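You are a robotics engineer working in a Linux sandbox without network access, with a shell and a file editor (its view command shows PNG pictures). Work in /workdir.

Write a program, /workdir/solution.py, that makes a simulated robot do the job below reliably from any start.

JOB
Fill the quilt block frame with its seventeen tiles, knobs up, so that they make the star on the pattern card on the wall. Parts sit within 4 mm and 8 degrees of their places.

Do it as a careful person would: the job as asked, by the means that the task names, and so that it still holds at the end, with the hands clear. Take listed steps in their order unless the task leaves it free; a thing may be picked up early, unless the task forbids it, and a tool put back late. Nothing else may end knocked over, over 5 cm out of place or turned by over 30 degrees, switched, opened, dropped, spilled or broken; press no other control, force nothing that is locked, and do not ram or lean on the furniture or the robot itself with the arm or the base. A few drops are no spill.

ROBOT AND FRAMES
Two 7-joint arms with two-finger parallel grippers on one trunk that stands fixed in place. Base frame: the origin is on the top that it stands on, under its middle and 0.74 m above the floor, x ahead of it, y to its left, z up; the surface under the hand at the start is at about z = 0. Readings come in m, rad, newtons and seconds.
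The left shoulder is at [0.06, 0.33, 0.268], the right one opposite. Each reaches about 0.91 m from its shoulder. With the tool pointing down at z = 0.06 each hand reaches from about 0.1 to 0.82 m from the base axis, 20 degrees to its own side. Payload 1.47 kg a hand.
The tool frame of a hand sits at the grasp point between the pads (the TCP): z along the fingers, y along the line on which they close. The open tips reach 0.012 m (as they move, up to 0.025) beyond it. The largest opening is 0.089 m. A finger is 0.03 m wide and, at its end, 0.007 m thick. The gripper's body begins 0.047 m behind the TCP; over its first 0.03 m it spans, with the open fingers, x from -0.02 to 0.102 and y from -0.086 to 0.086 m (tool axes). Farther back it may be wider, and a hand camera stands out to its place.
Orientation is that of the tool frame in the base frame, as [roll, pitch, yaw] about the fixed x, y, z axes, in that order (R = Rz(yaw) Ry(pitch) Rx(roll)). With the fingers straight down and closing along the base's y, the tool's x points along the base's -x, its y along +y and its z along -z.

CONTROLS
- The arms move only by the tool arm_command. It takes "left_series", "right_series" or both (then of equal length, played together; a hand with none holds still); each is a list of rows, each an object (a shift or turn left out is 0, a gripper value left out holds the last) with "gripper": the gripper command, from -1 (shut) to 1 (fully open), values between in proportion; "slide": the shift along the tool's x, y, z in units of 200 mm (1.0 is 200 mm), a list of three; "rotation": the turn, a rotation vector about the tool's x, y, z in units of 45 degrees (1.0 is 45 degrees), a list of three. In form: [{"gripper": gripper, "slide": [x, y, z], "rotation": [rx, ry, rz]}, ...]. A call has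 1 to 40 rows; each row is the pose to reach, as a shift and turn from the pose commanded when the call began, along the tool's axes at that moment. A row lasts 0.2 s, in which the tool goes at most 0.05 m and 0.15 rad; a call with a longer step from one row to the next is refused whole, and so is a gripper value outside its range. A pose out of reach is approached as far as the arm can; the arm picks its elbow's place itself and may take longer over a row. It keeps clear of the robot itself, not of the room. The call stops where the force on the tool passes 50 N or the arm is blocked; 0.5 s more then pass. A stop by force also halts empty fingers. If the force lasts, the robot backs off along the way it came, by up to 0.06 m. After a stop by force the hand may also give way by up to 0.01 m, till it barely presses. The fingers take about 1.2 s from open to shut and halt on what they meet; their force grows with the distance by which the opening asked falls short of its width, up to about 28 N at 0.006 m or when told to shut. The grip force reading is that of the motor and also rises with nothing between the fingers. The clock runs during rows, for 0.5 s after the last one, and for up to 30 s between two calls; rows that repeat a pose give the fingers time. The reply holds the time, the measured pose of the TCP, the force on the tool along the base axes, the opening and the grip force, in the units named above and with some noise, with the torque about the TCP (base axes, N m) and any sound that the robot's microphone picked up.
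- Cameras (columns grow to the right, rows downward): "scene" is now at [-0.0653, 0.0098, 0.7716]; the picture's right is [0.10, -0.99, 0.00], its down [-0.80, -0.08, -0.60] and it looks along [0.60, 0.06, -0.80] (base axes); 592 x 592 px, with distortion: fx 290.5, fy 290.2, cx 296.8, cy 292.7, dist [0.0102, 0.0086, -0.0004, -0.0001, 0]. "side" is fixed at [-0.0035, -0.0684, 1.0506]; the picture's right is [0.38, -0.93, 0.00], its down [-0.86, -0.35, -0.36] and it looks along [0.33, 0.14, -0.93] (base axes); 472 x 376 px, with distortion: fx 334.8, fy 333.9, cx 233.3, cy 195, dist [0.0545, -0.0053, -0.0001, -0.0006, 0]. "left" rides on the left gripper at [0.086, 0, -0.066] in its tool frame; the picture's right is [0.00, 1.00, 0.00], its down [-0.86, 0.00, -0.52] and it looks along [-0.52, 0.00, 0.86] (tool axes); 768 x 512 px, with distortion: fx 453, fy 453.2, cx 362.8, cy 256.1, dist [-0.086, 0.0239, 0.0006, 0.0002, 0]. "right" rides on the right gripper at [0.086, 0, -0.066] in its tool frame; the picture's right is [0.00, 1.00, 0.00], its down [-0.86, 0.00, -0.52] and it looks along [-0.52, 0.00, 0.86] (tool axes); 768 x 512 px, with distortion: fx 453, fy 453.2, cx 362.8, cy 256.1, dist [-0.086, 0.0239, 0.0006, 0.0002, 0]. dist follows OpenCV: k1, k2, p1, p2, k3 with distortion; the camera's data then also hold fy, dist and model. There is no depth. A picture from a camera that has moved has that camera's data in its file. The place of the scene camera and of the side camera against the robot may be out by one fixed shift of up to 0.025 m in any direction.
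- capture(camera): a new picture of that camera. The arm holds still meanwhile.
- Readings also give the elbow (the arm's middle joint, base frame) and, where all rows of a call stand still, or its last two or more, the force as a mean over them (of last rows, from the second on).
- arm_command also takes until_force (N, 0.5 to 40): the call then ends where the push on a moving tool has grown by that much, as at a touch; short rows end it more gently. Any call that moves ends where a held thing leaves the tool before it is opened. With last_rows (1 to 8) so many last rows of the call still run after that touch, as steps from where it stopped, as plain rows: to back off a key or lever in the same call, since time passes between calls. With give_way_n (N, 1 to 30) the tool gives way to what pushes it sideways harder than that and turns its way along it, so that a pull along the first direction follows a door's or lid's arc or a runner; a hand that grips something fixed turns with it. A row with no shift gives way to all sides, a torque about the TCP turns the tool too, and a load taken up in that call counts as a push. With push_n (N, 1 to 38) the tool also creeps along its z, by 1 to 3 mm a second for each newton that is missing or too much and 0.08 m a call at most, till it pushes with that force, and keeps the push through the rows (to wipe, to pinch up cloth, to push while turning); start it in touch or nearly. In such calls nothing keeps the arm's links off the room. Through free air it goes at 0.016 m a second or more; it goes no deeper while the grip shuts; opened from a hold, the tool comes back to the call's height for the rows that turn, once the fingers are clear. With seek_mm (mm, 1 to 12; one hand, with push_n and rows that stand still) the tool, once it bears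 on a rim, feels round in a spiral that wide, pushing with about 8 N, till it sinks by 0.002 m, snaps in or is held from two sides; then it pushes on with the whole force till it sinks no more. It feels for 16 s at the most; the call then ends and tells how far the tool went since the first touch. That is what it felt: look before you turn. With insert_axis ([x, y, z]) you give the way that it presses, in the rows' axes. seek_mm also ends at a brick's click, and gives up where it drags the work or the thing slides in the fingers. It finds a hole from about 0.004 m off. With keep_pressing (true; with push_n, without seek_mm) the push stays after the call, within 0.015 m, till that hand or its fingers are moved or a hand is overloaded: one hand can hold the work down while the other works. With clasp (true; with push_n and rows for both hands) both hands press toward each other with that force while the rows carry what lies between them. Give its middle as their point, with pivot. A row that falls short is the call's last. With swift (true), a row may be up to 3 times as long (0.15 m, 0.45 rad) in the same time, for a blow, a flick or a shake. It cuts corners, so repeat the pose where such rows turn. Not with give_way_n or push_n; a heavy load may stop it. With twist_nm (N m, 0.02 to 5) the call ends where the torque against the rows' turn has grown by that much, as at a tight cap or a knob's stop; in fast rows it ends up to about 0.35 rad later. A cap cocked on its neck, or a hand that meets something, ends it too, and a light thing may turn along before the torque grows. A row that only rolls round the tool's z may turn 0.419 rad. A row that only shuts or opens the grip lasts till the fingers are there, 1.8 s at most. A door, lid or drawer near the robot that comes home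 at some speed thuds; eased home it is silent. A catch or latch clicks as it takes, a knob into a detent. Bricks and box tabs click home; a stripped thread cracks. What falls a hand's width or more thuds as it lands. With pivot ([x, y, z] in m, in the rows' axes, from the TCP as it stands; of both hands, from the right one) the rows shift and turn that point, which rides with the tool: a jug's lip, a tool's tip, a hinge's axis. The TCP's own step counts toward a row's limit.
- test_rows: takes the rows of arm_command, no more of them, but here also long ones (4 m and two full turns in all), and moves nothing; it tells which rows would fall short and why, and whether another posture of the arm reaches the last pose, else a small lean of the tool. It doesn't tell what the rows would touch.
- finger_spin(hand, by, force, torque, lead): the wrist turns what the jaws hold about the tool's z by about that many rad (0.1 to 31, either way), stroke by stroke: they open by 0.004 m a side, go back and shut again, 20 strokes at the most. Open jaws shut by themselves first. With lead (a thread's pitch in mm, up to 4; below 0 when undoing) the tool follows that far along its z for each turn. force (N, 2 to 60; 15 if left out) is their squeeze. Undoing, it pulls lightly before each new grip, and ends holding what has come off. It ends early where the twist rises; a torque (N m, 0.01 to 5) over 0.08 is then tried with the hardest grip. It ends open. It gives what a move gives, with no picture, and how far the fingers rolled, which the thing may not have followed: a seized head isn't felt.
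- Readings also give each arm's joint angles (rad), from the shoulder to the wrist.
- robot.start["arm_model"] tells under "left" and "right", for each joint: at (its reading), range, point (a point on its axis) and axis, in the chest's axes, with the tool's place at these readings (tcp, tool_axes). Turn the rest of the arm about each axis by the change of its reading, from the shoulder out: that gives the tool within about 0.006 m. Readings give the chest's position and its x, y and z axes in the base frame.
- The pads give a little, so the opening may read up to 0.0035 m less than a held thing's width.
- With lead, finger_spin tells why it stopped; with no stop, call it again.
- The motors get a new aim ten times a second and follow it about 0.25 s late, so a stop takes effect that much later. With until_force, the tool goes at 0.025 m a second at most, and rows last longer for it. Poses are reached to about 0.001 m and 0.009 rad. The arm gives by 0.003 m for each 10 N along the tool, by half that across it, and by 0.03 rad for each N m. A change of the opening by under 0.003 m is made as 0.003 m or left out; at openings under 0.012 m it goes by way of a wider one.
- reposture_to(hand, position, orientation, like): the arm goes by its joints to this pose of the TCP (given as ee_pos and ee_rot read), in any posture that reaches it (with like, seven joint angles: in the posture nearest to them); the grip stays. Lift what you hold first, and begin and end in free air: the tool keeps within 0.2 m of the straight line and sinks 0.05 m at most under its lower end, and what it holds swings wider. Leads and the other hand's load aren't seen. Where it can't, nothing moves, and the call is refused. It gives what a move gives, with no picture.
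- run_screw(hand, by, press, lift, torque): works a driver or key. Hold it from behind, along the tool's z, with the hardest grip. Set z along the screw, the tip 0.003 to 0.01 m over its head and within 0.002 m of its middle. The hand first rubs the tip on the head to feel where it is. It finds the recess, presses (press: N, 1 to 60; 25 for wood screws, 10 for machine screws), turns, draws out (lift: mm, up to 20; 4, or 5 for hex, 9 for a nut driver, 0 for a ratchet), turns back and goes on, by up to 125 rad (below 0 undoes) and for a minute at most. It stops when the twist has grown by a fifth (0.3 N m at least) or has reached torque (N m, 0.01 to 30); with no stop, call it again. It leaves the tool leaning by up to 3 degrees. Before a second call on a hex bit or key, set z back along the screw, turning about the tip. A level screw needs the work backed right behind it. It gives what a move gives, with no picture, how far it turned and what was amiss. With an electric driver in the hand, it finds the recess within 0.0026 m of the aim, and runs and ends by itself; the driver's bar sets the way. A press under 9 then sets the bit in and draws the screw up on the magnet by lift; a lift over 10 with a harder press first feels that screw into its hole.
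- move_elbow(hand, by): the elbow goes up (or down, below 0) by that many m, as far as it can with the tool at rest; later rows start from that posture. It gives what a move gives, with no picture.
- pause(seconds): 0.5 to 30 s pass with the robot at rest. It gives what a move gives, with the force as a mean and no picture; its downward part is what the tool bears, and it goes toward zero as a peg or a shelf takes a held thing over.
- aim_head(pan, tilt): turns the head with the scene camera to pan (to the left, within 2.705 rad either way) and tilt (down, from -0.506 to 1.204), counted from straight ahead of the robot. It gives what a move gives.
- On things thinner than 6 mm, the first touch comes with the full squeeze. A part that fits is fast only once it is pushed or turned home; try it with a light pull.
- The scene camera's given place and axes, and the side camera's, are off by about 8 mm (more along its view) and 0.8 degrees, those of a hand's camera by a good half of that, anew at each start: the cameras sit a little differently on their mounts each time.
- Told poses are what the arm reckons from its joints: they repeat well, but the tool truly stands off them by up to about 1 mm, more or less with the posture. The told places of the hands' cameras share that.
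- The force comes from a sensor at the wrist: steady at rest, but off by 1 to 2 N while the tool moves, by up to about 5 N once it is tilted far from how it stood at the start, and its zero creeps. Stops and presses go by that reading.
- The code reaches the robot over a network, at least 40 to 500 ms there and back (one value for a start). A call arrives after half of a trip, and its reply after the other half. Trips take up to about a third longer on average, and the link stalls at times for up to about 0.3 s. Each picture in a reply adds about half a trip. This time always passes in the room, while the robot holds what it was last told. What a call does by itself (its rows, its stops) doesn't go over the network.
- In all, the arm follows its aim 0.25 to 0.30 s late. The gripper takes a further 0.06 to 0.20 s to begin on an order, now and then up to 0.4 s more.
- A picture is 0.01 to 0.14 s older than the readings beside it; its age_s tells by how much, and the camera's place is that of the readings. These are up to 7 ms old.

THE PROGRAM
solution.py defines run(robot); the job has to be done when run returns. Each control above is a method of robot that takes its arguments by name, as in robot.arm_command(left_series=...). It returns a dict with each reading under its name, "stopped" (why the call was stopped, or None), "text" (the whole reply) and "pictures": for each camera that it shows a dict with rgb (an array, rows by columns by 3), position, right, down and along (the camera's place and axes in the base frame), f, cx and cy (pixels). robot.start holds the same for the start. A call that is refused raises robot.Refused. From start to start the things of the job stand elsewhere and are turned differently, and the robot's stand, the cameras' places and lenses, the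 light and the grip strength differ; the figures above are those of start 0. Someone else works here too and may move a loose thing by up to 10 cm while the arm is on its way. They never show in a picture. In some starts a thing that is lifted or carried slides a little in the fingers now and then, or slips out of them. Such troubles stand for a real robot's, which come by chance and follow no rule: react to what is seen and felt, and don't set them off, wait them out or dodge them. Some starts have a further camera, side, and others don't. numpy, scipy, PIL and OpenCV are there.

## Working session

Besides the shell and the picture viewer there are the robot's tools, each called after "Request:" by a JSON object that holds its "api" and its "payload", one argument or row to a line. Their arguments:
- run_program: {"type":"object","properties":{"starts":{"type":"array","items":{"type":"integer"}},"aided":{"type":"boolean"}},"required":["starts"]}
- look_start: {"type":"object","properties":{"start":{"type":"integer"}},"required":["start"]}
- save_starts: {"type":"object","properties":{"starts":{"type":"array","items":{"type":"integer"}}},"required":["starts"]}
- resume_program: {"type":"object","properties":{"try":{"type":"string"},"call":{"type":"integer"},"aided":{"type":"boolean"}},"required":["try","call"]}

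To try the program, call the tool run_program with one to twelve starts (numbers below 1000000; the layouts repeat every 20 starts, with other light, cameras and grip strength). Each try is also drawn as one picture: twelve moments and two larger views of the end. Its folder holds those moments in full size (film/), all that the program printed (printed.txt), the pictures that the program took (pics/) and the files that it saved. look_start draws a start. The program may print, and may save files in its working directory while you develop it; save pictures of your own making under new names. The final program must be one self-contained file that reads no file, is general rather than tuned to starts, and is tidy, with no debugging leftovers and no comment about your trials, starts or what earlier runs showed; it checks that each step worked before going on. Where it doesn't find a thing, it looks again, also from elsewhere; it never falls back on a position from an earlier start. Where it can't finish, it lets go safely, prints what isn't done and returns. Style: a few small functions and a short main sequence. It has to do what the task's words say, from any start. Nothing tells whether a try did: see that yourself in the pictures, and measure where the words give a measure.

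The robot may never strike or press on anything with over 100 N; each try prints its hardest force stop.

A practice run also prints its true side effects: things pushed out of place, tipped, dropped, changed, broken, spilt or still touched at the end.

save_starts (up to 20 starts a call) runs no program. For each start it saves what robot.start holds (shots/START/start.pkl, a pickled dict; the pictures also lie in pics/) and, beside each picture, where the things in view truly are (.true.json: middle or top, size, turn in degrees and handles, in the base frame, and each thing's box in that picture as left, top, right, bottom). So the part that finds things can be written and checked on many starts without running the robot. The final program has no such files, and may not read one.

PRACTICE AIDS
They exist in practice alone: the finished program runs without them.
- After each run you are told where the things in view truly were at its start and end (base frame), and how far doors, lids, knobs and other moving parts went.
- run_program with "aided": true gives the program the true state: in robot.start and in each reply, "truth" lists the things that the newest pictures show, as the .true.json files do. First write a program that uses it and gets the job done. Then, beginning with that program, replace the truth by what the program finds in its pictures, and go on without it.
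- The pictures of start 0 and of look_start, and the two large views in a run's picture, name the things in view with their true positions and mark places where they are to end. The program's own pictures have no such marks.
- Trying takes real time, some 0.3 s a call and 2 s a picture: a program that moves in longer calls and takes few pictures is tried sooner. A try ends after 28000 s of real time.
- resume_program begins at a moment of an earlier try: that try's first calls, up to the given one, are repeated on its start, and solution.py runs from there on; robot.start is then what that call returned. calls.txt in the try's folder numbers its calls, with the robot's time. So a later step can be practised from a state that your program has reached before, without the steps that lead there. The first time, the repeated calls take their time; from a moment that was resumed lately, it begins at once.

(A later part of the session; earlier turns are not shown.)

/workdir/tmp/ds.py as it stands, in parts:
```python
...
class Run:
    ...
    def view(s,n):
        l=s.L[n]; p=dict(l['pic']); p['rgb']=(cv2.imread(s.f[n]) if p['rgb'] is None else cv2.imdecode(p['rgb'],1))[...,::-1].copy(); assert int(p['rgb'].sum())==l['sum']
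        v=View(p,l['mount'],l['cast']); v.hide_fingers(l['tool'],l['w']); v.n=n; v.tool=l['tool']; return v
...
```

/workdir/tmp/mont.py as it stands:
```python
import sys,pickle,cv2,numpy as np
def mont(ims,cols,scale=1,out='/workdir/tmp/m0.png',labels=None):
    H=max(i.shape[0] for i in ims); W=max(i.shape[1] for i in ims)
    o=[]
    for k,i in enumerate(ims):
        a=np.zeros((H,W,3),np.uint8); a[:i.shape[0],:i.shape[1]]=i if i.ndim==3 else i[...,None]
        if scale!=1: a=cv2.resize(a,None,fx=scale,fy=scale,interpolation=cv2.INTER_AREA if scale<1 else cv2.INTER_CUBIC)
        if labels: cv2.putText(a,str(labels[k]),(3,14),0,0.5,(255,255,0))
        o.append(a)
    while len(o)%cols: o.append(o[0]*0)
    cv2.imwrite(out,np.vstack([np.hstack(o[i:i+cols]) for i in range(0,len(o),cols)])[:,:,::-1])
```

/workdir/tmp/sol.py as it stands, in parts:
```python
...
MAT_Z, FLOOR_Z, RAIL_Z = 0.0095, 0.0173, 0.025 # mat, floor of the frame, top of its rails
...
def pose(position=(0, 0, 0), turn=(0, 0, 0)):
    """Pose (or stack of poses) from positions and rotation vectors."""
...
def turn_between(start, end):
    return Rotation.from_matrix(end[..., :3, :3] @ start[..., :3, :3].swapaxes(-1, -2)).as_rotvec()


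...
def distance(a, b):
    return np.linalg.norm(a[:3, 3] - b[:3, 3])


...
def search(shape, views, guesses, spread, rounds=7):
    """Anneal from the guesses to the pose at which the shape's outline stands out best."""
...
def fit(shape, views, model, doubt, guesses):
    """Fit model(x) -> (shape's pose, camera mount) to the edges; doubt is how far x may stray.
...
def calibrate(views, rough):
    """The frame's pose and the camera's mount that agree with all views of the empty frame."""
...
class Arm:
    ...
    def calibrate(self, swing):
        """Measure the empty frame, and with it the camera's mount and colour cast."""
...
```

```bash
cd /workdir && cat src/b_arm.py
```

```text
# ---------------------------------------------------------------- moving

DOWN = pose(turn=(np.pi, 0, 0))   # the tool pointing down, its camera toward x
HAND = [(x, side * y, z) for side in (-1, 1) for x, y, z in   # corners of the gripper and its camera
        ((-0.02, 0.06, -0.047), (0.02, 0.06, -0.047), (0.102, 0.025, -0.047), (0.115, 0.025, -0.08))]


def hover(tools):
    """The poses from which the hand closes in on these."""
    return shifted(tools @ pose(-0.06 * UP), 0.025 * UP)


class Arm:
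    """One arm with its gripper and camera; frame is where this arm sees the quilt frame."""

    def __init__(self, robot, name):
        self.robot, self.name, self.frame = robot, name, None
        self.side = 1 if name == "left" else -1
        model, chest = robot.start["arm_model"][name], np.array(robot.start["chest position"])
        self.joints, self.axes = chest + model["point"], unit(np.array(model["axis"]))
        self.first_angles, self.limits = np.array(model["at"]), np.array(model["range"])
        self.first_tool = pose(chest + model["tcp"], -Rotation.from_matrix(model["tool_axes"]).as_rotvec())
        self.mount, self.cast = np.eye(4), np.zeros(3)
        self.reply = robot.start
        self.aim = self.tool()

    def read(self, reading):
        return self.reply[f"{self.name}_{reading}"]

    def tool(self):
        return pose(self.read("ee_pos"), Rotation.from_euler("xyz", self.read("ee_rot")).as_rotvec())

    def holds_knob(self):
        return abs(self.read("grip_width") - 2 * KNOB_RADIUS) < 0.006

    def forward(self, angles):
        """For each row of joint angles: the tool's pose, and the joints' places and axes."""
        moved, joints, axes = np.eye(4), [], []
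        for joint, axis, angle in zip(self.joints, self.axes, (angles - self.first_angles).T):
            moved = moved @ pose(joint, np.outer(angle, axis)) @ pose(-joint)
            joints.append(moved[:, :3] @ (*joint, 1))
            axes.append(moved[:, :3, :3] @ axis)
        return moved @ self.first_tool, np.stack(joints, axis=1), np.stack(axes, axis=1)

    def postures(self, tools):
        """Joint angles that reach, or come near, each tool pose with the elbow upright."""
        bearing = (apply(tools, [(0, 0, -0.25)])[:, 0] - self.joints[0]) @ (1, 1j, 0)
        angles = np.tile([0, 0, 0, 2.2, 0, 0.9, 0], (len(tools), 1))
        angles[:, 0] = -self.side * np.angle(bearing)
        angles[:, 6] = self.side * np.angle(tools[:, :3, 0] @ (1, 1j, 0) / bearing)
        for _ in range(12):
            reached, joints, axes = self.forward(angles)
            axes[:, 2] = 0
            rates = np.concatenate([np.cross(axes, reached[:, None, :3, 3] - joints), axes], axis=2)
            miss = np.hstack([(tools - reached)[:, :3, 3], turn_between(reached, tools)])[..., None]
            step = (rates @ np.linalg.solve(rates.swapaxes(1, 2) @ rates + 1e-5 * np.eye(6), miss))[..., 0]
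            angles += step / np.maximum(1, 2.5 * np.abs(step).max(axis=1, keepdims=True))
        return angles

    def wall_gap(self, tools, joints):
        """The room between the walls and the elbow, wrist and hand."""
        x, y, _ = (np.hstack([joints[:, 3:], apply(tools, HAND)]) - self.frame[:3, 3]).transpose(2, 0, 1)
        return (np.minimum(TABLE[0] - x, TABLE[1] - np.abs(y)) - np.repeat((0.07, 0), (4, len(HAND)))).min(axis=1)

    def effort(self, tools):
        """How awkward each tool pose is; infinite where out of reach or too near to something."""
        angles = self.postures(tools)
        reached, joints, _ = self.forward(angles)
        hand, gap = apply(tools, HAND), self.wall_gap(tools, joints)
        margin = np.minimum(angles - self.limits[:, 0], self.limits[:, 1] - angles)
        safe = ((np.abs(reached - tools).max(axis=(1, 2)) < 0.001) & (margin.min(axis=1) > 0.04)
                & (margin[:, 6] > 0.15) & (margin[:, 4] > 1) & (angles[:, 5] > 0.2) & (gap > 0.022)
                & (np.linalg.norm((hand - self.joints[0])[..., :2], axis=2).min(axis=1) > 0.085)
                & (hand[..., 2].min(axis=1) > FLOOR_Z + THICK + KNOB_HEIGHT))
        cramp = np.maximum(0.2 - margin, 0).sum(axis=1) + 3 * np.maximum(0.05 - gap, 0)
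        return np.where(safe, 2 * tilt(tools) ** 2 + 0.05 * (angles[:, 4::2] ** 2).sum(axis=1) + 6 * cramp, np.inf)

    def easiest(self, tools, extra=0):
        cost = self.effort(tools) + extra
        check(np.isfinite(cost.min()), f"the {self.name} arm can't reach there safely")
        return tools[cost.argmin()]

    def travel(self, goal, splits=2):
        """Go by the joints to the goal; in parts if the direct way would sag or come near a wall."""
        angles = np.linspace(self.read("joint angles"), self.postures(goal[None])[0], 11)
        tools, joints, _ = self.forward(angles)
        room = np.minimum([tools[:, 2, 3], self.wall_gap(tools, joints)], [[0.12], [0.05]])
        if splits and (room.min(axis=1) < room[:, ::10].min(axis=1) - 0.004).any():
            inward = self.frame[:3, 3] + (0.08, 0.15 * self.side, 0) - tools[5, :3, 3]
            self.travel(shifted(tools[5], (*(0.3 * inward[:2]), tools[::10, 2, 3].mean() - tools[5, 2, 3])), splits - 1)
            return self.travel(goal, splits - 1)
        self.reply = self.robot.reposture_to(
            hand=self.name, position=goal[:3, 3].tolist(), like=angles[-1].tolist(),
            orientation=Rotation.from_matrix(goal[:3, :3]).as_euler("xyz").tolist())
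        self.arrive(goal)

    def arrive(self, goal):
        there = not self.reply["stopped"] and distance(self.tool(), goal) < 0.004
        self.aim = goal if there else self.tool()
        check(there, f"the {self.name} arm fell short: {self.reply['stopped']}")

    def command(self, path, gripper=None, **options):
        rows = [{"slide": (step[:3, 3] / 0.2).tolist(),
                 "rotation": (turn_between(np.eye(4), step) / (np.pi / 4)).tolist(),
                 **({} if gripper is None else {"gripper": gripper})}
                for step in np.linalg.inv(self.aim) @ path]
        self.reply = self.robot.arm_command(**{f"{self.name}_series": rows}, **options)

    def line(self, goal, step):
        shift, turn = (goal - self.aim)[:3, 3], turn_between(self.aim, goal)
        count = int(max(np.linalg.norm(shift) / step, np.linalg.norm(turn) / 0.12)) + 1
        return np.array([shifted(self.aim, shift * k / count, turn * k / count) for k in range(1, count + 1)])

    def move(self, goal, step=0.02):
        self.command(self.line(goal, step))
        self.arrive(goal)

    def feel(self, goal):
        """Go slowly toward the goal, and stop at a touch."""
        self.command(self.line(goal, 0.003), until_force=3.5)
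        self.aim = min(self.line(goal, 0.0002), key=lambda at: distance(at, self.tool())) \
            if self.reply["stopped"] else goal

    def grip(self, gripper):
        self.command(self.aim[None], gripper)

    def let_go(self):
        """Open the fingers, and draw them back if they are down among the tiles."""
        self.grip(OPEN)
        if self.aim[2, 3] < CARRY_Z - 0.005:
            for goal in (self.aim @ pose(-0.03 * UP), hover(self.aim)):
                self.move(goal, 0.012)

    def park(self):
        goal = pose(self.frame[:3, 3] + (0.08, 0.36 * self.side, 0.25)) @ DOWN
        if distance(self.aim, goal) > 0.002:
            self.travel(goal)

    def look(self):
        view = View(self.robot.capture(camera=self.name)["pictures"][self.name], self.mount, self.cast)
        view.hide_fingers(self.tool(), self.read("grip_width"))
        return view

    def look_at(self, spot, height, yaw, aside=0):
        """A view of a spot given from the frame, from the bearing nearest to yaw that is in reach."""
        around = pose((*(self.frame[:2, 3] + spot), height), yaw * UP) @ spins(16)
        tools = around @ DOWN @ pose((0.42 * height - 0.058, aside, 0))
        self.travel(self.easiest(tools, -5 * spins(16)[:, 0, 0]))
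        return self.look()

    def scan(self, rows, height, yaw):
        """Yield views over this arm's side of the table, as far as they are in reach."""
        for index, x in enumerate(rows):
            for y in (0.42, 0.25, 0.06)[::(-1) ** index]:
                with suppress(Setback):
                    yield self.look_at((x, y * self.side), height, yaw * self.side)

    def calibrate(self, swing):
        """Measure the empty frame, and with it the camera's mount and colour cast."""
        self.mount, self.cast = np.eye(4), np.zeros(3)
        bearing = np.angle((self.frame[:3, 3] - self.joints[0]) @ (1, 1j, 0)) + swing
        views = [self.look_at((0, 0), height, bearing + sign * yaw, sign * aside)
                 for height, yaw, aside in ((0.2, -1.57, 0.08), (0.14, 0, 0.05), (0.25, 0, 0.12)) for sign in (1, -1)]
        frame, mount, support = calibrate(views, self.frame)
        check(support > 0.7, f"the {self.name} camera can't make out the frame")
        self.frame, self.mount, self.cast = frame, mount, colour_cast(views, frame)
```

```bash
cd /workdir && cat src/c_job.py && cat src/z_dev.py && cat tmp/x1.py tmp/ds.py
```

```text
# ---------------------------------------------------------------- handling a tile
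# A grip is the tool's pose in the tile's own frame.

SNUG, ROOMY = 1.012, 0.95   # a tile's distance from the frame's middle, as a share of that on the card
SLANT = 0.55                # the most that the fingers may lean among the knobs in the frame


def seat_pose(arm, seat, spread=SNUG):
    return arm.frame @ shifted(seat.pose, seat.pose[:3, 3] * (spread - 1, spread - 1, 0))


def lifted(tool, kind, grip):
    """The tool pose raised till the held tile clears all knobs."""
    lowest = apply(tool @ np.linalg.inv(grip), kind.corners)[:, 2].min()
    return shifted(tool, max(CARRY_Z - FINGER_TIP - lowest, 0.025) * UP)


def lifting_effort(arm, tools):
    return arm.effort(tools) + 0.2 * arm.effort(shifted(tools, 0.055 * UP))


def choose_grip(arm, tile, seat):
    """The grip to close on the tile's knob, and what it becomes as the pads square the knob up."""
    yaw, pitch, roll = (part.ravel() for part in np.meshgrid(
        np.arange(24) * np.pi / 12, np.arange(-9, 15) / 10, np.linspace(-0.3, 0.3, 5)))
    depth = KNOB_HEIGHT - 0.002 - 0.007 * np.abs(np.sin(pitch)) - 0.015 * np.abs(roll)
    on_knob = pose(KNOB_HEIGHT * UP, np.outer(yaw, UP)) @ DOWN
    pitched = pose(turn=np.outer(pitch, (0, 1, 0))) @ pose(np.outer(depth - FINGER_TIP, UP))
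    closing, holding = on_knob @ pose(turn=np.outer(roll, (1, 0, 0))) @ pitched, on_knob @ pitched
    placing = np.min([lifting_effort(arm, seat_pose(arm, seat) @ spin @ holding[2::5])
                      for spin in spins(tile.kind.symmetry)], axis=0).repeat(5)
    cost = (lifting_effort(arm, tile.pose @ closing) + 0.1 * arm.effort(hover(tile.pose @ closing))
            + np.minimum(placing + 3 * (np.abs(pitch) > SLANT), 3)
            + 2 * np.abs(pitch) + (4 + 10 * np.abs(pitch)) * np.abs(roll))
    check(np.isfinite(cost.min()), f"a {tile.kind.name} lies out of reach")
    return closing[cost.argmin()], holding[cost.argmin()]


def find_again(arm, tile):
    """The tile as the hand's camera shows it now."""
    views = [arm.look()]
    found, support = refine(tile, views, 0.3 * ROUGH)
    for doubt in (ROUGH, 3 * ROUGH):
        if support < 0.85:
            other = refine(tile, views, 0.6 * doubt, search(tile.kind, views, tile.pose[None], doubt))
            found, support = other if other[1] > support + 0.03 else (found, support)
    check(support > 0.6, f"a {tile.kind.name} is not seen where it was")
    return found


def pick(arm, tile, seat):
    """Lift the tile by its knob; returns the grip."""
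    for _ in range(3):
        closing, holding = choose_grip(arm, tile, seat)
        arm.travel(hover(tile.pose @ closing))
        expected, tile = tile, find_again(arm, tile)
        if tile.offset(expected.pose) < 0.005:
            break
    check(tile.offset(expected.pose) < 0.005, f"a {tile.kind.name} is seen in a new place each time")
    goal = tile.pose @ closing
    arm.move(goal @ pose(-0.025 * UP))
    arm.feel(goal)
    check(distance(arm.aim, goal) < 0.008, f"the fingers met something over a {tile.kind.name}")
    arm.grip(SHUT)
    check(arm.holds_knob(), f"the fingers missed the knob of a {tile.kind.name}")
    arm.move(lifted(arm.aim, tile.kind, holding), 0.01)
    return holding


def measure_grip(arm, kind, grip):
    """The grip as the camera shows it, since the tile may have slid in the fingers."""
    check(arm.holds_knob(), f"a {kind.name} slipped out of the fingers")
    return np.linalg.inv(find_again(arm, Tile(kind, arm.tool() @ np.linalg.inv(grip))).pose) @ arm.tool()


def carry(arm, kind, grip, tools, extra=0):
    """Bring the held tile over the easiest of these tool poses; returns the tile's pose down there."""
    tool = arm.easiest(tools, lifting_effort(arm, tools) + extra)
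    arm.travel(lifted(tool, kind, grip))
    return tool @ np.linalg.inv(grip)


def corner_first(kind, corner):
    """A tile's way into a tight hole: dip one corner, snug it up to the neighbours, and level out."""
    out = unit(corner)
    lean = 0.007 / np.diff(np.sort(kind.corners @ out))[-1]
    dipped = pose(corner + 0.005 * UP, lean * np.cross(UP, out)) @ pose(-corner)
    return [pose(-0.004 * out) @ dipped, pose(0.002 * out) @ dipped, pose(0.001 * out)]


def place(arm, seat, first_grip, hemmed_in):
    """Lower the held tile to the frame's floor, a little inward if there is room, and slide it home."""
    kind = seat.kind
    check(tilt(first_grip) < SLANT, f"a {kind.name} needs a straighter grip")
    entries = seat_pose(arm, seat, 1 if hemmed_in else ROOMY) @ spins(kind.symmetry)
    entry = carry(arm, kind, first_grip, entries @ first_grip)
    slide = (seat_pose(arm, seat) - entry)[:3, 3]
    for corner in kind.corners[::-1]:
        grip = measure_grip(arm, kind, first_grip)
        path = entry @ (hemmed_in * corner_first(kind, corner) + [pose(-0.005 * UP)]) @ grip
        arm.move(arm.easiest(lifted(path[0], kind, grip)[None]))
        for goal in path:
            arm.feel(goal)
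            if (arm.aim - goal)[2, 3] > 0.002:
                break
        height = (arm.tool() - entry @ grip)[2, 3]
        if height < 0.0045:
            arm.move(shifted(entry @ grip, slide + (height + 0.001) * UP), 0.002)
            return arm.let_go()
        arm.move(lifted(arm.aim, kind, grip), 0.01)
    raise Setback(f"a {kind.name} won't go into its seat")


def carry_aside(arm, kind, grip, spot):
    """Bring the held tile over the spot, as level as the hand can set it down."""
    upright = unit(np.cross(grip[:3, 2], -UP)) * tilt(grip)
    eased = pose(turn=np.outer(np.linspace(0, 1, 16), upright)) @ grip
    tools = (pose(spot) @ spins(24)[:, None] @ eased).reshape(-1, 4, 4)
    carry(arm, kind, grip, tools, 20 * tilt(tools @ np.linalg.inv(grip)) ** 2)


def is_seated(arm, seat, views, play):
    """Whether a tile lies flat in the seat, with no corner farther off than play."""
    at = seat_pose(arm, seat, 1.005)
    tile, support = refine(Tile(seat.kind, at), views, ROUGH * (0.5, 0.5, 0.1, 0.03, 0.03, 0.5))
    return support > 0.7 and tile.offset(at) < play


# ---------------------------------------------------------------- the job

class Quilt:
    """The arms, the star's seats, which of them are filled, and where loose tiles were seen."""

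    def __init__(self, robot):
        self.robot = robot
        self.arms, self.seats, self.filled, self.loose = [], [], [], []
        self.tries = Counter()

    def scene(self):
        return View(self.robot.capture(camera="scene")["pictures"]["scene"])

    def use(self, arm):
        """Get the other arms out of this one's way."""
        for other in self.arms:
            if other is not arm:
                other.park()
        return arm

    def prepare(self, yaw):
        """Find the frame, read the card and calibrate the hands' cameras; yaw varies the views."""
        self.robot.aim_head(pan=0.3 * np.sin(yaw), tilt=0.85)
        frame = find_frame(self.scene())
        self.arms = self.arms or [Arm(self.robot, name) for name in ("left", "right")]
        for arm in self.arms:
            arm.frame = frame
            arm.grip(OPEN)
            arm.park()
        seats = read_card(self.scene(), frame)
        for arm in self.arms:
            self.use(arm).calibrate(0.4 * np.sin(yaw))
        self.seats = seats

    def inspect(self):
        """Follow the frame if it has crept, and see in which seats a tile sits right."""
        arm = self.use(min(self.arms, key=lambda arm: distance(arm.aim, arm.frame)))
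        views = [arm.look_at((0, 0), 0.25, -arm.side * yaw) for yaw in (2.2, 0.8, -0.6)]
        creep = follow_frame(views, arm.frame) @ np.linalg.inv(arm.frame)
        for each in self.arms:
            each.frame = creep @ each.frame
        self.filled = [seat for seat in self.seats if is_seated(arm, seat, views, 0.0032)]

    def seated(self):
        return [Tile(seat.kind, seat_pose(self.arms[0], seat)) for seat in self.filled]

    def survey(self, yaw):
        """Find the loose tiles from the bearing yaw; lower views follow if some are missing."""
        grid = ground(self.arms[0].frame[:2, 3], 0.33, 0.55, 0.003, MAT_Z + THICK)
        self.loose = []
        for rows, height in (((0.18, -0.08), 0.25), ((0.25, 0.08, -0.1), 0.14)):
            known = self.loose + self.seated()
            missing = Counter(seat.kind for seat in self.seats) - Counter(tile.kind for tile in known)
            views = [view for arm in self.arms if missing for view in self.use(arm).scan(rows, height, yaw)]
            for view, tile in itertools.product(views, known):
                view.strike_out(tile)
            for kind, count in missing.items():
                self.loose += itertools.islice(find_tiles(kind, views, grid), count)

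    def to_do(self):
        return [seat for seat in self.seats if seat not in self.filled and self.tries[seat] < TRIES]

    def next_move(self):
        """A tile and its seat: first what lies astray in the frame, then seat by seat."""
        middle = self.arms[0].frame
        moves = [(tile, seat) for seat in self.to_do() for tile in self.loose if tile.kind is seat.kind]
        astray = [move for move in moves if np.abs(move[0].pose - middle)[:2, 3].max() < OUTER + 0.02]
        if astray:
            tile, seat = min(astray, key=lambda move: (-move[0].pose[2, 3], distance(move[0].pose, move[1].pose)))
        else:
            seat = self.to_do()[0]
            tile = min((tile for tile in self.loose if tile.kind is seat.kind),
                       key=lambda tile: distance(tile.pose, middle), default=None)
        self.tries[seat] += 1
        check(tile, f"no loose {seat.kind.name} is in view")
        return tile, seat

    def free_spot(self, arm):
        """The place within easy reach, in the frame or on the mat, that has the most room."""
        spots = ground(arm.frame[:2, 3] + (0, 0.18 * arm.side), 0.1, 0.18, 0.01, FLOOR_Z + THICK).reshape(-1, 3)
        spots = spots[np.linalg.norm((spots - arm.joints[0])[:, :2], axis=1) > 0.28]
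        things = np.vstack([apply(arm.frame, Rails.points)] + [
            apply(tile.pose, size * tile.kind.points) for tile in self.loose + self.seated() for size in (0.4, 1)])
        return max(spots, key=lambda spot: np.linalg.norm(things - spot, axis=1).min())

    def hemmed_in(self, seat):
        """Whether a neighbour on the seat's inner side is already in."""
        return any(distance(other.pose, seat.pose) < 0.09
                   and distance(other.pose, pose()) < distance(seat.pose, pose()) - 0.005 for other in self.filled)

    def fill(self, tile, seat):
        self.loose.remove(tile)
        arm = self.use(max(self.arms, key=lambda arm: arm.side * (tile.pose - arm.frame)[1, 3]))
        grip = pick(arm, tile, seat)
        try:
            place(arm, seat, grip, self.hemmed_in(seat))
        except Setback:
            if arm.holds_knob():
                carry_aside(arm, seat.kind, grip, self.free_spot(arm))
            raise
        if is_seated(arm, seat, [arm.look()], 0.0027):
            self.filled.append(seat)
        else:
            self.loose.append(find_again(arm, Tile(seat.kind, seat_pose(arm, seat))))

    def free_hands(self):
        """Set down and let go of whatever a hand still holds, and raise the hands."""
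        for arm in self.arms:
            if arm.holds_knob():
                arm.feel(shifted(arm.aim, (FINGER_TIP - arm.aim[2, 3]) * UP))
            arm.let_go()

    def report(self):
        missing = [seat.kind.name for seat in self.seats if seat not in self.filled]
        if not self.seats:
            print("Not done: no tile is placed, as the frame or the card could not be made out.")
        elif missing:
            print(f"Not done: these tiles are not in their places: {', '.join(missing)}.")
        else:
            print("Done: all seventeen tiles sit in the frame as on the card.")


def run(robot):
    quilt = Quilt(robot)
    for yaw in 2.4 * np.arange(ROUNDS):
        try:
            quilt.free_hands()
            if quilt.seats:
                quilt.inspect()
            else:
                quilt.prepare(yaw)
            if not quilt.to_do():
                break
            quilt.survey(yaw)
            while quilt.to_do():
                quilt.fill(*quilt.next_move())
        except (Setback, robot.Refused) as problem:
            print(f"Looking again: {problem}")
    with suppress(Setback, robot.Refused):
        quilt.free_hands()
        for arm in quilt.arms:
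            arm.park()
    quilt.report()


# ---- development log
import pickle as _pk, time as _tm, traceback as _tb
_run = run
def run(robot):
    np.set_printoptions(precision=4, suppress=True, linewidth=200)
    out = open("out.txt", "w"); LOG = []; t0 = _tm.time(); G = globals(); N = [0]
    def say(*a): print("%4.0f" % (_tm.time() - t0), *a, file=out, flush=True)
    def ps(p): return "(%.1f %.1f %.1f y%.1f t%.1f)" % (*(p[:3, 3] * 1000), np.degrees(np.arctan2(p[1, 0], p[0, 0])), np.degrees(tilt(p)))
    def wrap(o, n, after):
        f = o[n] if isinstance(o, dict) else getattr(o, n)
        def g(*a, **k):
            r = f(*a, **k); after(r, *a, **k); return r
        o.__setitem__(n, g) if isinstance(o, dict) else setattr(o, n, g)
    def st(s, what): say("   ", what, s.name[0], ps(s.tool()), s.read("joint angles"), "F", s.read("wrist_force"), "w", s.read("grip_width"), "clk", s.reply["clock"], (s.reply["stopped"] or "")[:110], s.reply.get("sound") or "")
    wrap(Arm, "command", lambda r, s, path, *a, **k: st(s, "cmd%d" % len(path)))
    _arr = Arm.arrive
    def arrive(s, g):
        if _tb.extract_stack()[-2].name == "travel": st(s, "post")
        _arr(s, g)
    Arm.arrive = arrive
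    def looked(v, s):
        v.n = len(LOG); p = dict(v.picture); p["rgb"] = None
        LOG.append(dict(h=s.name, pic=p, tool=s.tool(), w=s.read("grip_width"), mount=s.mount, cast=s.cast, frame=s.frame, fits=[], sum=int(v.picture["rgb"].sum()))); say("    look", v.n)
    wrap(Arm, "look", looked)
    def refined(r, tile, views, *a):
        LOG[views[-1].n]["fits"].append((KINDS.index(tile.kind), tile.pose, r[0].pose, r[1], [v.n for v in views], a))
        if not a or a[0][3] > 0.01: say("      refine", tile.kind.name[:5], len(views), ps(tile.pose), "->", ps(r[0].pose), "%.2f" % r[1])
        else: print(" [%s %.1f %.1f y%.1f s%.2f]" % (tile.kind.name[0], *((r[0].pose - tile.pose)[:2, 3] * 1000), np.degrees(turn_between(tile.pose, r[0].pose)[2]), r[1]), end="", file=out)
    wrap(G, "refine", refined)
    wrap(G, "calibrate", lambda r, *a: say("CAL", ps(r[0]), ps(r[1]), r[2]))
    wrap(G, "choose_grip", lambda r, arm, tile, seat: say("\nPICK", arm.name, tile.kind.name, ps(tile.pose), "seat", ps(seat.pose), "grip", ps(r[0]), ps(r[1])))
    wrap(G, "measure_grip", lambda r, arm, kind, grip: say("  HELD", ps(np.linalg.inv(grip)), "->", ps(np.linalg.inv(r))))
    wrap(Quilt, "survey", lambda r, q, *a, **k: say("SURVEY", len(q.loose), "+", len(q.filled), *[t.kind.name[0] + ps(t.pose) for t in q.loose]))
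    wrap(Quilt, "inspect", lambda r, q: say("\nINSPECT", "".join(s.kind.name[0] if s in q.filled else "-" for s in q.seats)))
    G["ROUNDS"] = 14
    wrap(Setback, "__init__", lambda r, s, *a: say("\nskip" if any(f.name == "scan" for f in _tb.extract_stack()) and "reach" in a[0] else "\nSETBACK", *a))
    try:
        _run(robot)
    except BaseException:
        say(_tb.format_exc()); raise
    finally:
        _pk.dump(LOG, open("log.pkl", "wb")); say("END")
from ds import *
import sol
R=Run(sys.argv[1]); n=int(sys.argv[2]); V=[R.view(i) for i in range(n,n+6)]
G=[]; _s=search
def se(*a): g=_s(*a); G.append(g); print(ps(g)); return g
sol.search=se
f,m,s=calibrate(V,R.L[n]['frame']); print(ps(R.L[n]['frame']),ps(f),ps(m),s)
ims=[]
for v,g in zip(V,G):
    im=v.picture['rgb'].copy()
    for p in v.project(apply(g,Rails.points)): cv2.circle(im,tuple(np.int32(p)),2,(0,255,255),-1)
    for p in v.project(apply(f,Rails.points),v.camera@m): cv2.circle(im,tuple(np.int32(p)),2,(255,0,255),-1)
    ims.append(im)
mont(ims,3,.55)
import sys,pickle,time,glob,json; sys.path[:0]=['/workdir/tmp']
from sol import *
from mont import mont
np.set_printoptions(precision=2,suppress=True,linewidth=170)
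def ps(p): return "(%.1f %.1f %.1f y%.1f t%.1f)" % (*(p[:3, 3] * 1000), np.degrees(np.arctan2(p[1, 0], p[0, 0])), np.degrees(tilt(p)))
class Run:
    def __init__(s,name):
        s.d=sorted(glob.glob(f'/workdir/runs/{name}'))[-1]; s.L=pickle.load(open(s.d+'/log.pkl','rb'))
        s.f=sorted((f for f in glob.glob(s.d+'/pics/*.png') if f.endswith(('left.png','right.png')) and '/000_' not in f),key=lambda f:int(f.split('/')[-1].split('_')[0]))
        if len(s.f)!=len(s.L): print('count',len(s.f),len(s.L))
    def view(s,n):
        l=s.L[n]; p=dict(l['pic']); p['rgb']=(cv2.imread(s.f[n]) if p['rgb'] is None else cv2.imdecode(p['rgb'],1))[...,::-1].copy(); assert int(p['rgb'].sum())==l['sum']
        v=View(p,l['mount'],l['cast']); v.hide_fingers(l['tool'],l['w']); v.n=n; v.tool=l['tool']; return v
def crop(v,tiles,c,r=120,size=500,gamma=.7):
    s=size/2/r
    uv=v.project(np.array([c]))[0]; x0,y0=int(uv[0])-r,int(uv[1])-r
    M=np.float32([[s,0,-x0*s],[0,s,-y0*s]])
    im=cv2.warpAffine(np.uint8(255*(v.picture['rgb']/255.)**gamma),M,(size,size),flags=cv2.INTER_CUBIC)
    for t,col in zip(tiles,[(255,0,255),(0,255,255)]*20):
        for p in v.project(apply(t.pose,t.kind.points))[v.sees(t.pose,t.kind.points)]: cv2.circle(im,(int(round((p[0]-x0)*s)),int(round((p[1]-y0)*s))),1,col,-1)
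    return im
def showfit(R,n,i=-1,r=120,size=500):
    k,a,b,s,ns,_=R.L[n]['fits'][i]; return crop(R.view(n),[Tile(KINDS[k],b),Tile(KINDS[k],a)],b[:3,3],r,size)
_a=np.linspace(0,6.28,20); RING=np.c_[np.cos(_a),np.sin(_a),0*_a]*KNOB_RADIUS
def full(v,tiles,r=130,size=750):
    s=size/2/r; c=tiles[0].pose[:3,3]
    im=crop(v,tiles,c,r,size,.6); uv=v.project(np.array([c]))[0]; x0,y0=int(uv[0])-r,int(uv[1])-r
    for t,col in zip(tiles,[(255,0,255),(0,255,255)]*20):
        for p in v.project(apply(t.pose,np.vstack([RING[::2],RING+UP*KNOB_HEIGHT,t.kind.corners-UP*THICK]))): cv2.circle(im,(int(round((p[0]-x0)*s)),int(round((p[1]-y0)*s))),2,col,-1)
    return im
```

```bash
cd /workdir/tmp && nproc && ls ../runs | tr '\n' ' ' && grep -h "CAL" ../runs/009_*/out.txt ../runs/012_*/out.txt | awk '{$1="";print}' | head -60
```

```text
2
002_start8 003_start0 004_start0 005_start0 005_start13 005_start14 005_start3 006_start0 007_start0 008_start1 008_start13 008_start14 008_start2 008_start3 008_start8 009_start24 009_start25 009_start26 009_start27 009_start29 009_start30 009_start31 009_start32 009_start33 009_start34 009_start35 009_start37 010_start34 011_start34 012_start41 012_start51 012_start53 012_start54 012_start56 012_start57 012_start58 012_start59  CAL (290.3 -100.3 25.0 y0.1 t0.0) (3.9 1.0 -0.4 y0.0 t0.1) 0.9640522875816994
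 CAL (289.9 -100.4 25.0 y0.0 t0.0) (-2.7 -1.0 5.8 y-0.3 t0.2) 0.9727564102564102
 CAL (339.8 -0.4 25.0 y0.0 t0.0) (3.5 0.4 8.7 y-0.1 t0.3) 0.9638336347197106
 CAL (340.6 -0.5 25.0 y-0.1 t0.0) (2.7 1.0 -1.7 y0.3 t0.3) 0.9747634069400631
 CAL (340.1 0.0 25.0 y0.2 t0.0) (1.7 -0.5 -6.2 y0.1 t0.1) 0.9636363636363636
 CAL (339.5 -0.1 25.0 y-0.0 t0.0) (1.1 -0.8 -1.8 y-0.4 t0.8) 0.9771241830065359
 CAL (339.9 49.5 25.0 y-0.0 t0.0) (2.6 2.2 4.2 y0.4 t0.4) 0.9443585780525502
 CAL (339.4 49.5 25.0 y0.0 t0.0) (-1.5 1.8 5.3 y0.0 t0.2) 0.9419795221843004
 CAL (340.4 -0.7 25.0 y-0.1 t0.0) (1.5 2.2 -10.9 y-0.1 t0.2) 0.8236220472440945
 CAL (339.3 0.0 25.0 y0.2 t0.0) (4.0 3.0 0.9 y-0.3 t0.6) 0.9496062992125984
 CAL (339.0 49.6 25.0 y-0.0 t0.0) (-1.1 1.5 -1.4 y0.4 t0.5) 0.9411764705882353
 CAL (340.1 50.3 25.0 y-0.0 t0.0) (0.2 -2.1 0.8 y0.2 t0.1) 0.97
 CAL (340.8 -100.8 25.0 y0.0 t0.0) (-3.7 -1.0 -6.0 y0.1 t0.4) 0.9625407166123778
 CAL (340.4 -100.5 25.0 y-0.1 t0.0) (3.2 1.8 6.1 y0.1 t0.1) 0.9704433497536946
 CAL (340.7 -1.3 25.0 y0.0 t0.0) (1.9 -2.5 -1.4 y0.2 t0.9) 0.9584717607973422
 CAL (339.6 -1.1 25.0 y-0.0 t0.0) (0.6 -0.1 4.0 y0.0 t0.6) 0.9736842105263158
 CAL (340.3 -0.9 25.0 y-0.0 t0.0) (-1.4 -1.5 13.8 y-0.1 t0.5) 0.9524714828897338
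 CAL (339.5 -0.3 25.0 y0.1 t0.0) (-2.5 3.4 -5.2 y0.2 t0.7) 0.983633387888707
 CAL (289.6 -100.2 25.0 y0.1 t0.0) (2.6 -1.9 -2.6 y0.0 t0.2) 0.9456869009584664
 CAL (290.0 -99.9 25.0 y-0.0 t0.0) (-0.4 -0.3 0.4 y0.3 t0.7) 0.9627329192546584
 CAL (340.2 50.0 25.0 y0.1 t0.0) (7.2 -2.1 1.9 y-0.2 t0.4) 0.9505766062602965
 CAL (339.6 49.5 25.0 y-0.0 t0.0) (-0.4 -0.0 1.7 y0.2 t0.6) 0.9748743718592965
 CAL (339.9 50.6 25.0 y0.0 t0.0) (0.4 2.3 -0.7 y-0.3 t0.1) 0.972318339100346
 CAL (340.0 50.1 25.0 y0.0 t0.0) (1.0 7.2 7.0 y-0.5 t0.4) 0.9538216560509554
 CAL (339.7 -99.5 25.0 y0.1 t0.0) (2.3 -4.5 3.9 y0.1 t0.1) 0.9636650868878357
 CAL (339.7 -100.4 25.0 y-0.0 t0.0) (-5.1 0.4 2.1 y-0.3 t0.3) 0.9582608695652174
 CAL (339.7 -99.7 25.0 y0.1 t0.0) (-0.9 8.8 -1.3 y0.3 t0.5) 0.9444444444444444
 CAL (339.7 -100.1 25.0 y-0.1 t0.0) (-2.1 4.8 3.6 y0.3 t0.5) 0.9555921052631579
 CAL (340.2 -0.2 25.0 y-0.0 t0.0) (4.0 3.1 6.8 y0.0 t0.4) 0.9649122807017544
 CAL (339.6 -0.0 25.0 y-0.0 t0.0) (0.9 4.6 2.7 y-0.4 t0.2) 0.9637561779242174
 CAL (296.4 -95.9 25.0 y-0.5 t0.0) (-3.7 -16.5 3.5 y0.4 t1.8) 0.293354943273906
 CAL (290.8 -101.0 25.0 y0.4 t0.0) (3.2 -9.5 2.5 y-0.4 t1.7) 0.2945091514143095
 CAL (289.1 -100.3 25.0 y0.0 t0.0) (2.9 -7.3 19.5 y-0.6 t0.7) 0.960431654676259
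 CAL (289.6 -100.3 25.0 y0.0 t0.0) (0.4 2.5 2.0 y-0.0 t0.3) 0.9593023255813954
 CAL (338.8 -0.0 25.0 y0.0 t0.0) (-1.7 1.5 7.9 y0.3 t0.2) 0.9782214156079855
 CAL (339.8 -0.7 25.0 y-0.0 t0.0) (-2.8 5.7 5.7 y0.2 t0.3) 0.9539473684210527
 CAL (339.9 50.1 25.0 y-0.1 t0.0) (-4.1 0.6 0.6 y0.3 t0.6) 0.9242174629324547
 CAL (340.0 50.1 25.0 y-0.1 t0.0) (-2.3 0.8 5.6 y0.2 t0.1) 0.9605734767025089
 CAL (339.5 0.1 25.0 y0.0 t0.0) (3.9 2.9 3.3 y0.1 t0.4) 0.9456521739130435
 CAL (339.6 -0.2 25.0 y0.0 t0.0) (-1.0 3.1 -4.0 y-0.1 t0.2) 0.971473851030111
 CAL (339.3 99.2 25.0 y-0.1 t0.0) (0.1 -4.7 -2.3 y0.2 t0.1) 0.9740932642487047
 CAL (340.0 99.9 25.0 y-0.1 t0.0) (-0.0 -2.5 5.7 y0.1 t0.5) 0.9687010954616588
```

```bash
cd /workdir/tmp && cat > x2.py <<'E'
from ds import *
import sol, multiprocessing as mp
cv2.setNumThreads(1)
def cal_a(views, rough):
    return sol.calibrate(views, rough)
def cal_b(views, rough, spread=(0.02, 0.02, 0.012, 0, 0, 0.03)):
    guesses = [search(Rails, [view], rough[None], spread) for view in views]
    middle = np.median([at[:3, 3] for at in guesses], axis=0)
    yaw = np.median([turn_between(np.eye(4), at)[2] for at in guesses])
    def model(x):
        return pose((*(middle[:2] + x[:2]), RAIL_Z), (0, 0, yaw + x[2])), pose(x[3:6], x[6:])
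    return fit(Rails, views, model, (0.01, 0.01, 0.05) + (0.006, 0.006, 0.01) + (0.012,) * 3, guesses)
def one(a):
    name,arm,meth=a; R=Run(name)
    idx=[i for i,l in enumerate(R.L) if l['h']==arm and np.allclose(l['mount'],np.eye(4))][-6:]
    good=[l for l in R.L if l['h']==arm and not np.allclose(l['mount'],np.eye(4))][0]
    rng=np.random.default_rng(abs(hash((int(name[-2:]),len(arm))))%2**31); out=[]
    for k in range(2):
        m=pose(rng.normal(size=3)*(.007,.007,.013),rng.normal(size=3)*.008)
        V=[R.view(i) for i in idx]
        for v in V: v.camera=v.camera@good['mount']@np.linalg.inv(m)
        d=rng.normal(size=3)*(.02,.02,0)
        t=time.time(); f,mm,s=globals()[meth](V,pose(good['frame'][:3,3]+d))
        out.append((s,distance(f,good['frame'])*1e3,distance(m,mm)*1e3,time.time()-t))
        if s<.9: print(name,arm,m[:3,3]*1e3,d*1e3,np.array(out[-1]),flush=True)
    return out
if __name__=='__main__':
    names=[d.split('/')[-1] for d in sorted(glob.glob('../runs/009_*')+glob.glob('../runs/012_*'))]
    for meth in sys.argv[1:]:
        with mp.Pool(2) as p: o=np.array(sum(p.map(one,[(n,a,meth) for n in names for a in('left','right')]),[]))
        print(meth,'ok',(o[:,0]>.9).sum(),'of',len(o),'max err ok',o[o[:,0]>.9].max(0),'t',o[:,3].mean())
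E
export OMP_NUM_THREADS=1 OPENBLAS_NUM_THREADS=1; time python3 x2.py cal_a cal_b | tail -70
```

```text
009_start27 left [ -0.24   4.17 -12.74] [-3.71  5.86  0.  ] [0.55 0.23 1.39 0.38]
009_start25 left [ -3.66   1.16 -19.28] [-4.68  4.64 -0.  ] [ 0.34 13.62 21.29  0.33]
009_start25 right [ -0.93 -17.39   3.23] [-15.62  59.01  -0.  ] [ 0.31  8.29 15.48  0.33]
009_start25 right [-0.85 -2.87  7.07] [ 60.66 -21.97  -0.  ] [ 0.48 30.14  1.12  0.34]
009_start29 left [-3.53 21.24  1.6 ] [-11.92  15.66  -0.  ] [0.67 0.2  1.14 0.34]
009_start29 right [-13.43  -6.82 -24.24] [14.69 35.69  0.  ] [ 0.29 10.04 24.21  0.34]
009_start33 left [ -1.25   1.37 -10.74] [-39.24  -3.15  -0.  ] [0.89 0.17 0.46 0.34]
009_start31 left [ 15.99   6.1  -15.23] [ -8.76 -32.54   0.  ] [ 0.34  5.8  19.54  0.35]
009_start33 right [ -9.     1.81 -20.85] [ 30.95 -14.27   0.  ] [ 0.38  0.97 26.05  0.34]
009_start31 right [  7.28 -10.36 -34.73] [21.53 -7.76  0.  ] [ 0.34  8.87 20.55  0.35]
009_start34 right [17.17 -0.81 17.5 ] [23.12 22.76  0.  ] [0.86 0.06 0.27 0.35]
009_start35 left [ 3.61 -3.64 10.46] [-31.32  -4.21  -0.  ] [ 0.82 12.57 12.49  0.33]
012_start51 left [-11.79  -1.54 -15.03] [-23.2    2.98  -0.  ] [0.39 4.41 8.89 0.35]
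012_start51 right [ -6.44 -12.68   7.84] [-24.16 -25.79  -0.  ] [ 0.81 13.68 13.69  0.35]
012_start53 left [ 7.96 17.49 -3.02] [-4.25 -5.76  0.  ] [ 0.38  6.34 13.19  0.36]
009_start37 right [  3.72   2.48 -27.13] [ 20.79 -35.     0.  ] [ 0.3   5.25 34.43  0.35]
012_start53 right [-6.64 10.78 -7.99] [34.12  4.48  0.  ] [ 0.39  0.44 11.72  0.36]
012_start54 left [  2.49  -1.38 -15.93] [-4.66  6.68 -0.  ] [0.88 0.07 0.4  0.35]
012_start54 left [ -6.12   1.64 -23.94] [12.21 12.85 -0.  ] [ 0.37  9.07 27.47  0.35]
012_start57 right [ -3.73  -7.05 -18.91] [-19.43   4.08   0.  ] [ 0.31  9.33 25.38  0.36]
012_start58 left [-1.92 11.29 -9.78] [10.33 -1.15  0.  ] [ 0.5   4.97 11.34  0.36]
012_start59 left [ 10.71  -7.37 -31.31] [22.7  -1.99 -0.  ] [ 0.3  11.63 29.64  0.35]
012_start59 left [  3.9    9.43 -13.88] [-22.89 -32.41  -0.  ] [ 0.4   6.72 17.46  0.33]
012_start57 left [ 3.03 14.53 -5.68] [ -4.01 -10.22  -0.  ] [0.51 1.07 3.39 0.35]
cal_a ok 56 of 80 max err ok [0.98 0.09 0.68 0.36] t 0.33823309242725375
cal_b ok 80 of 80 max err ok [0.98 0.09 0.68 0.36] t 0.3343744069337845
real	0m36.012s
user	1m9.805s
sys	0m0.711s
```

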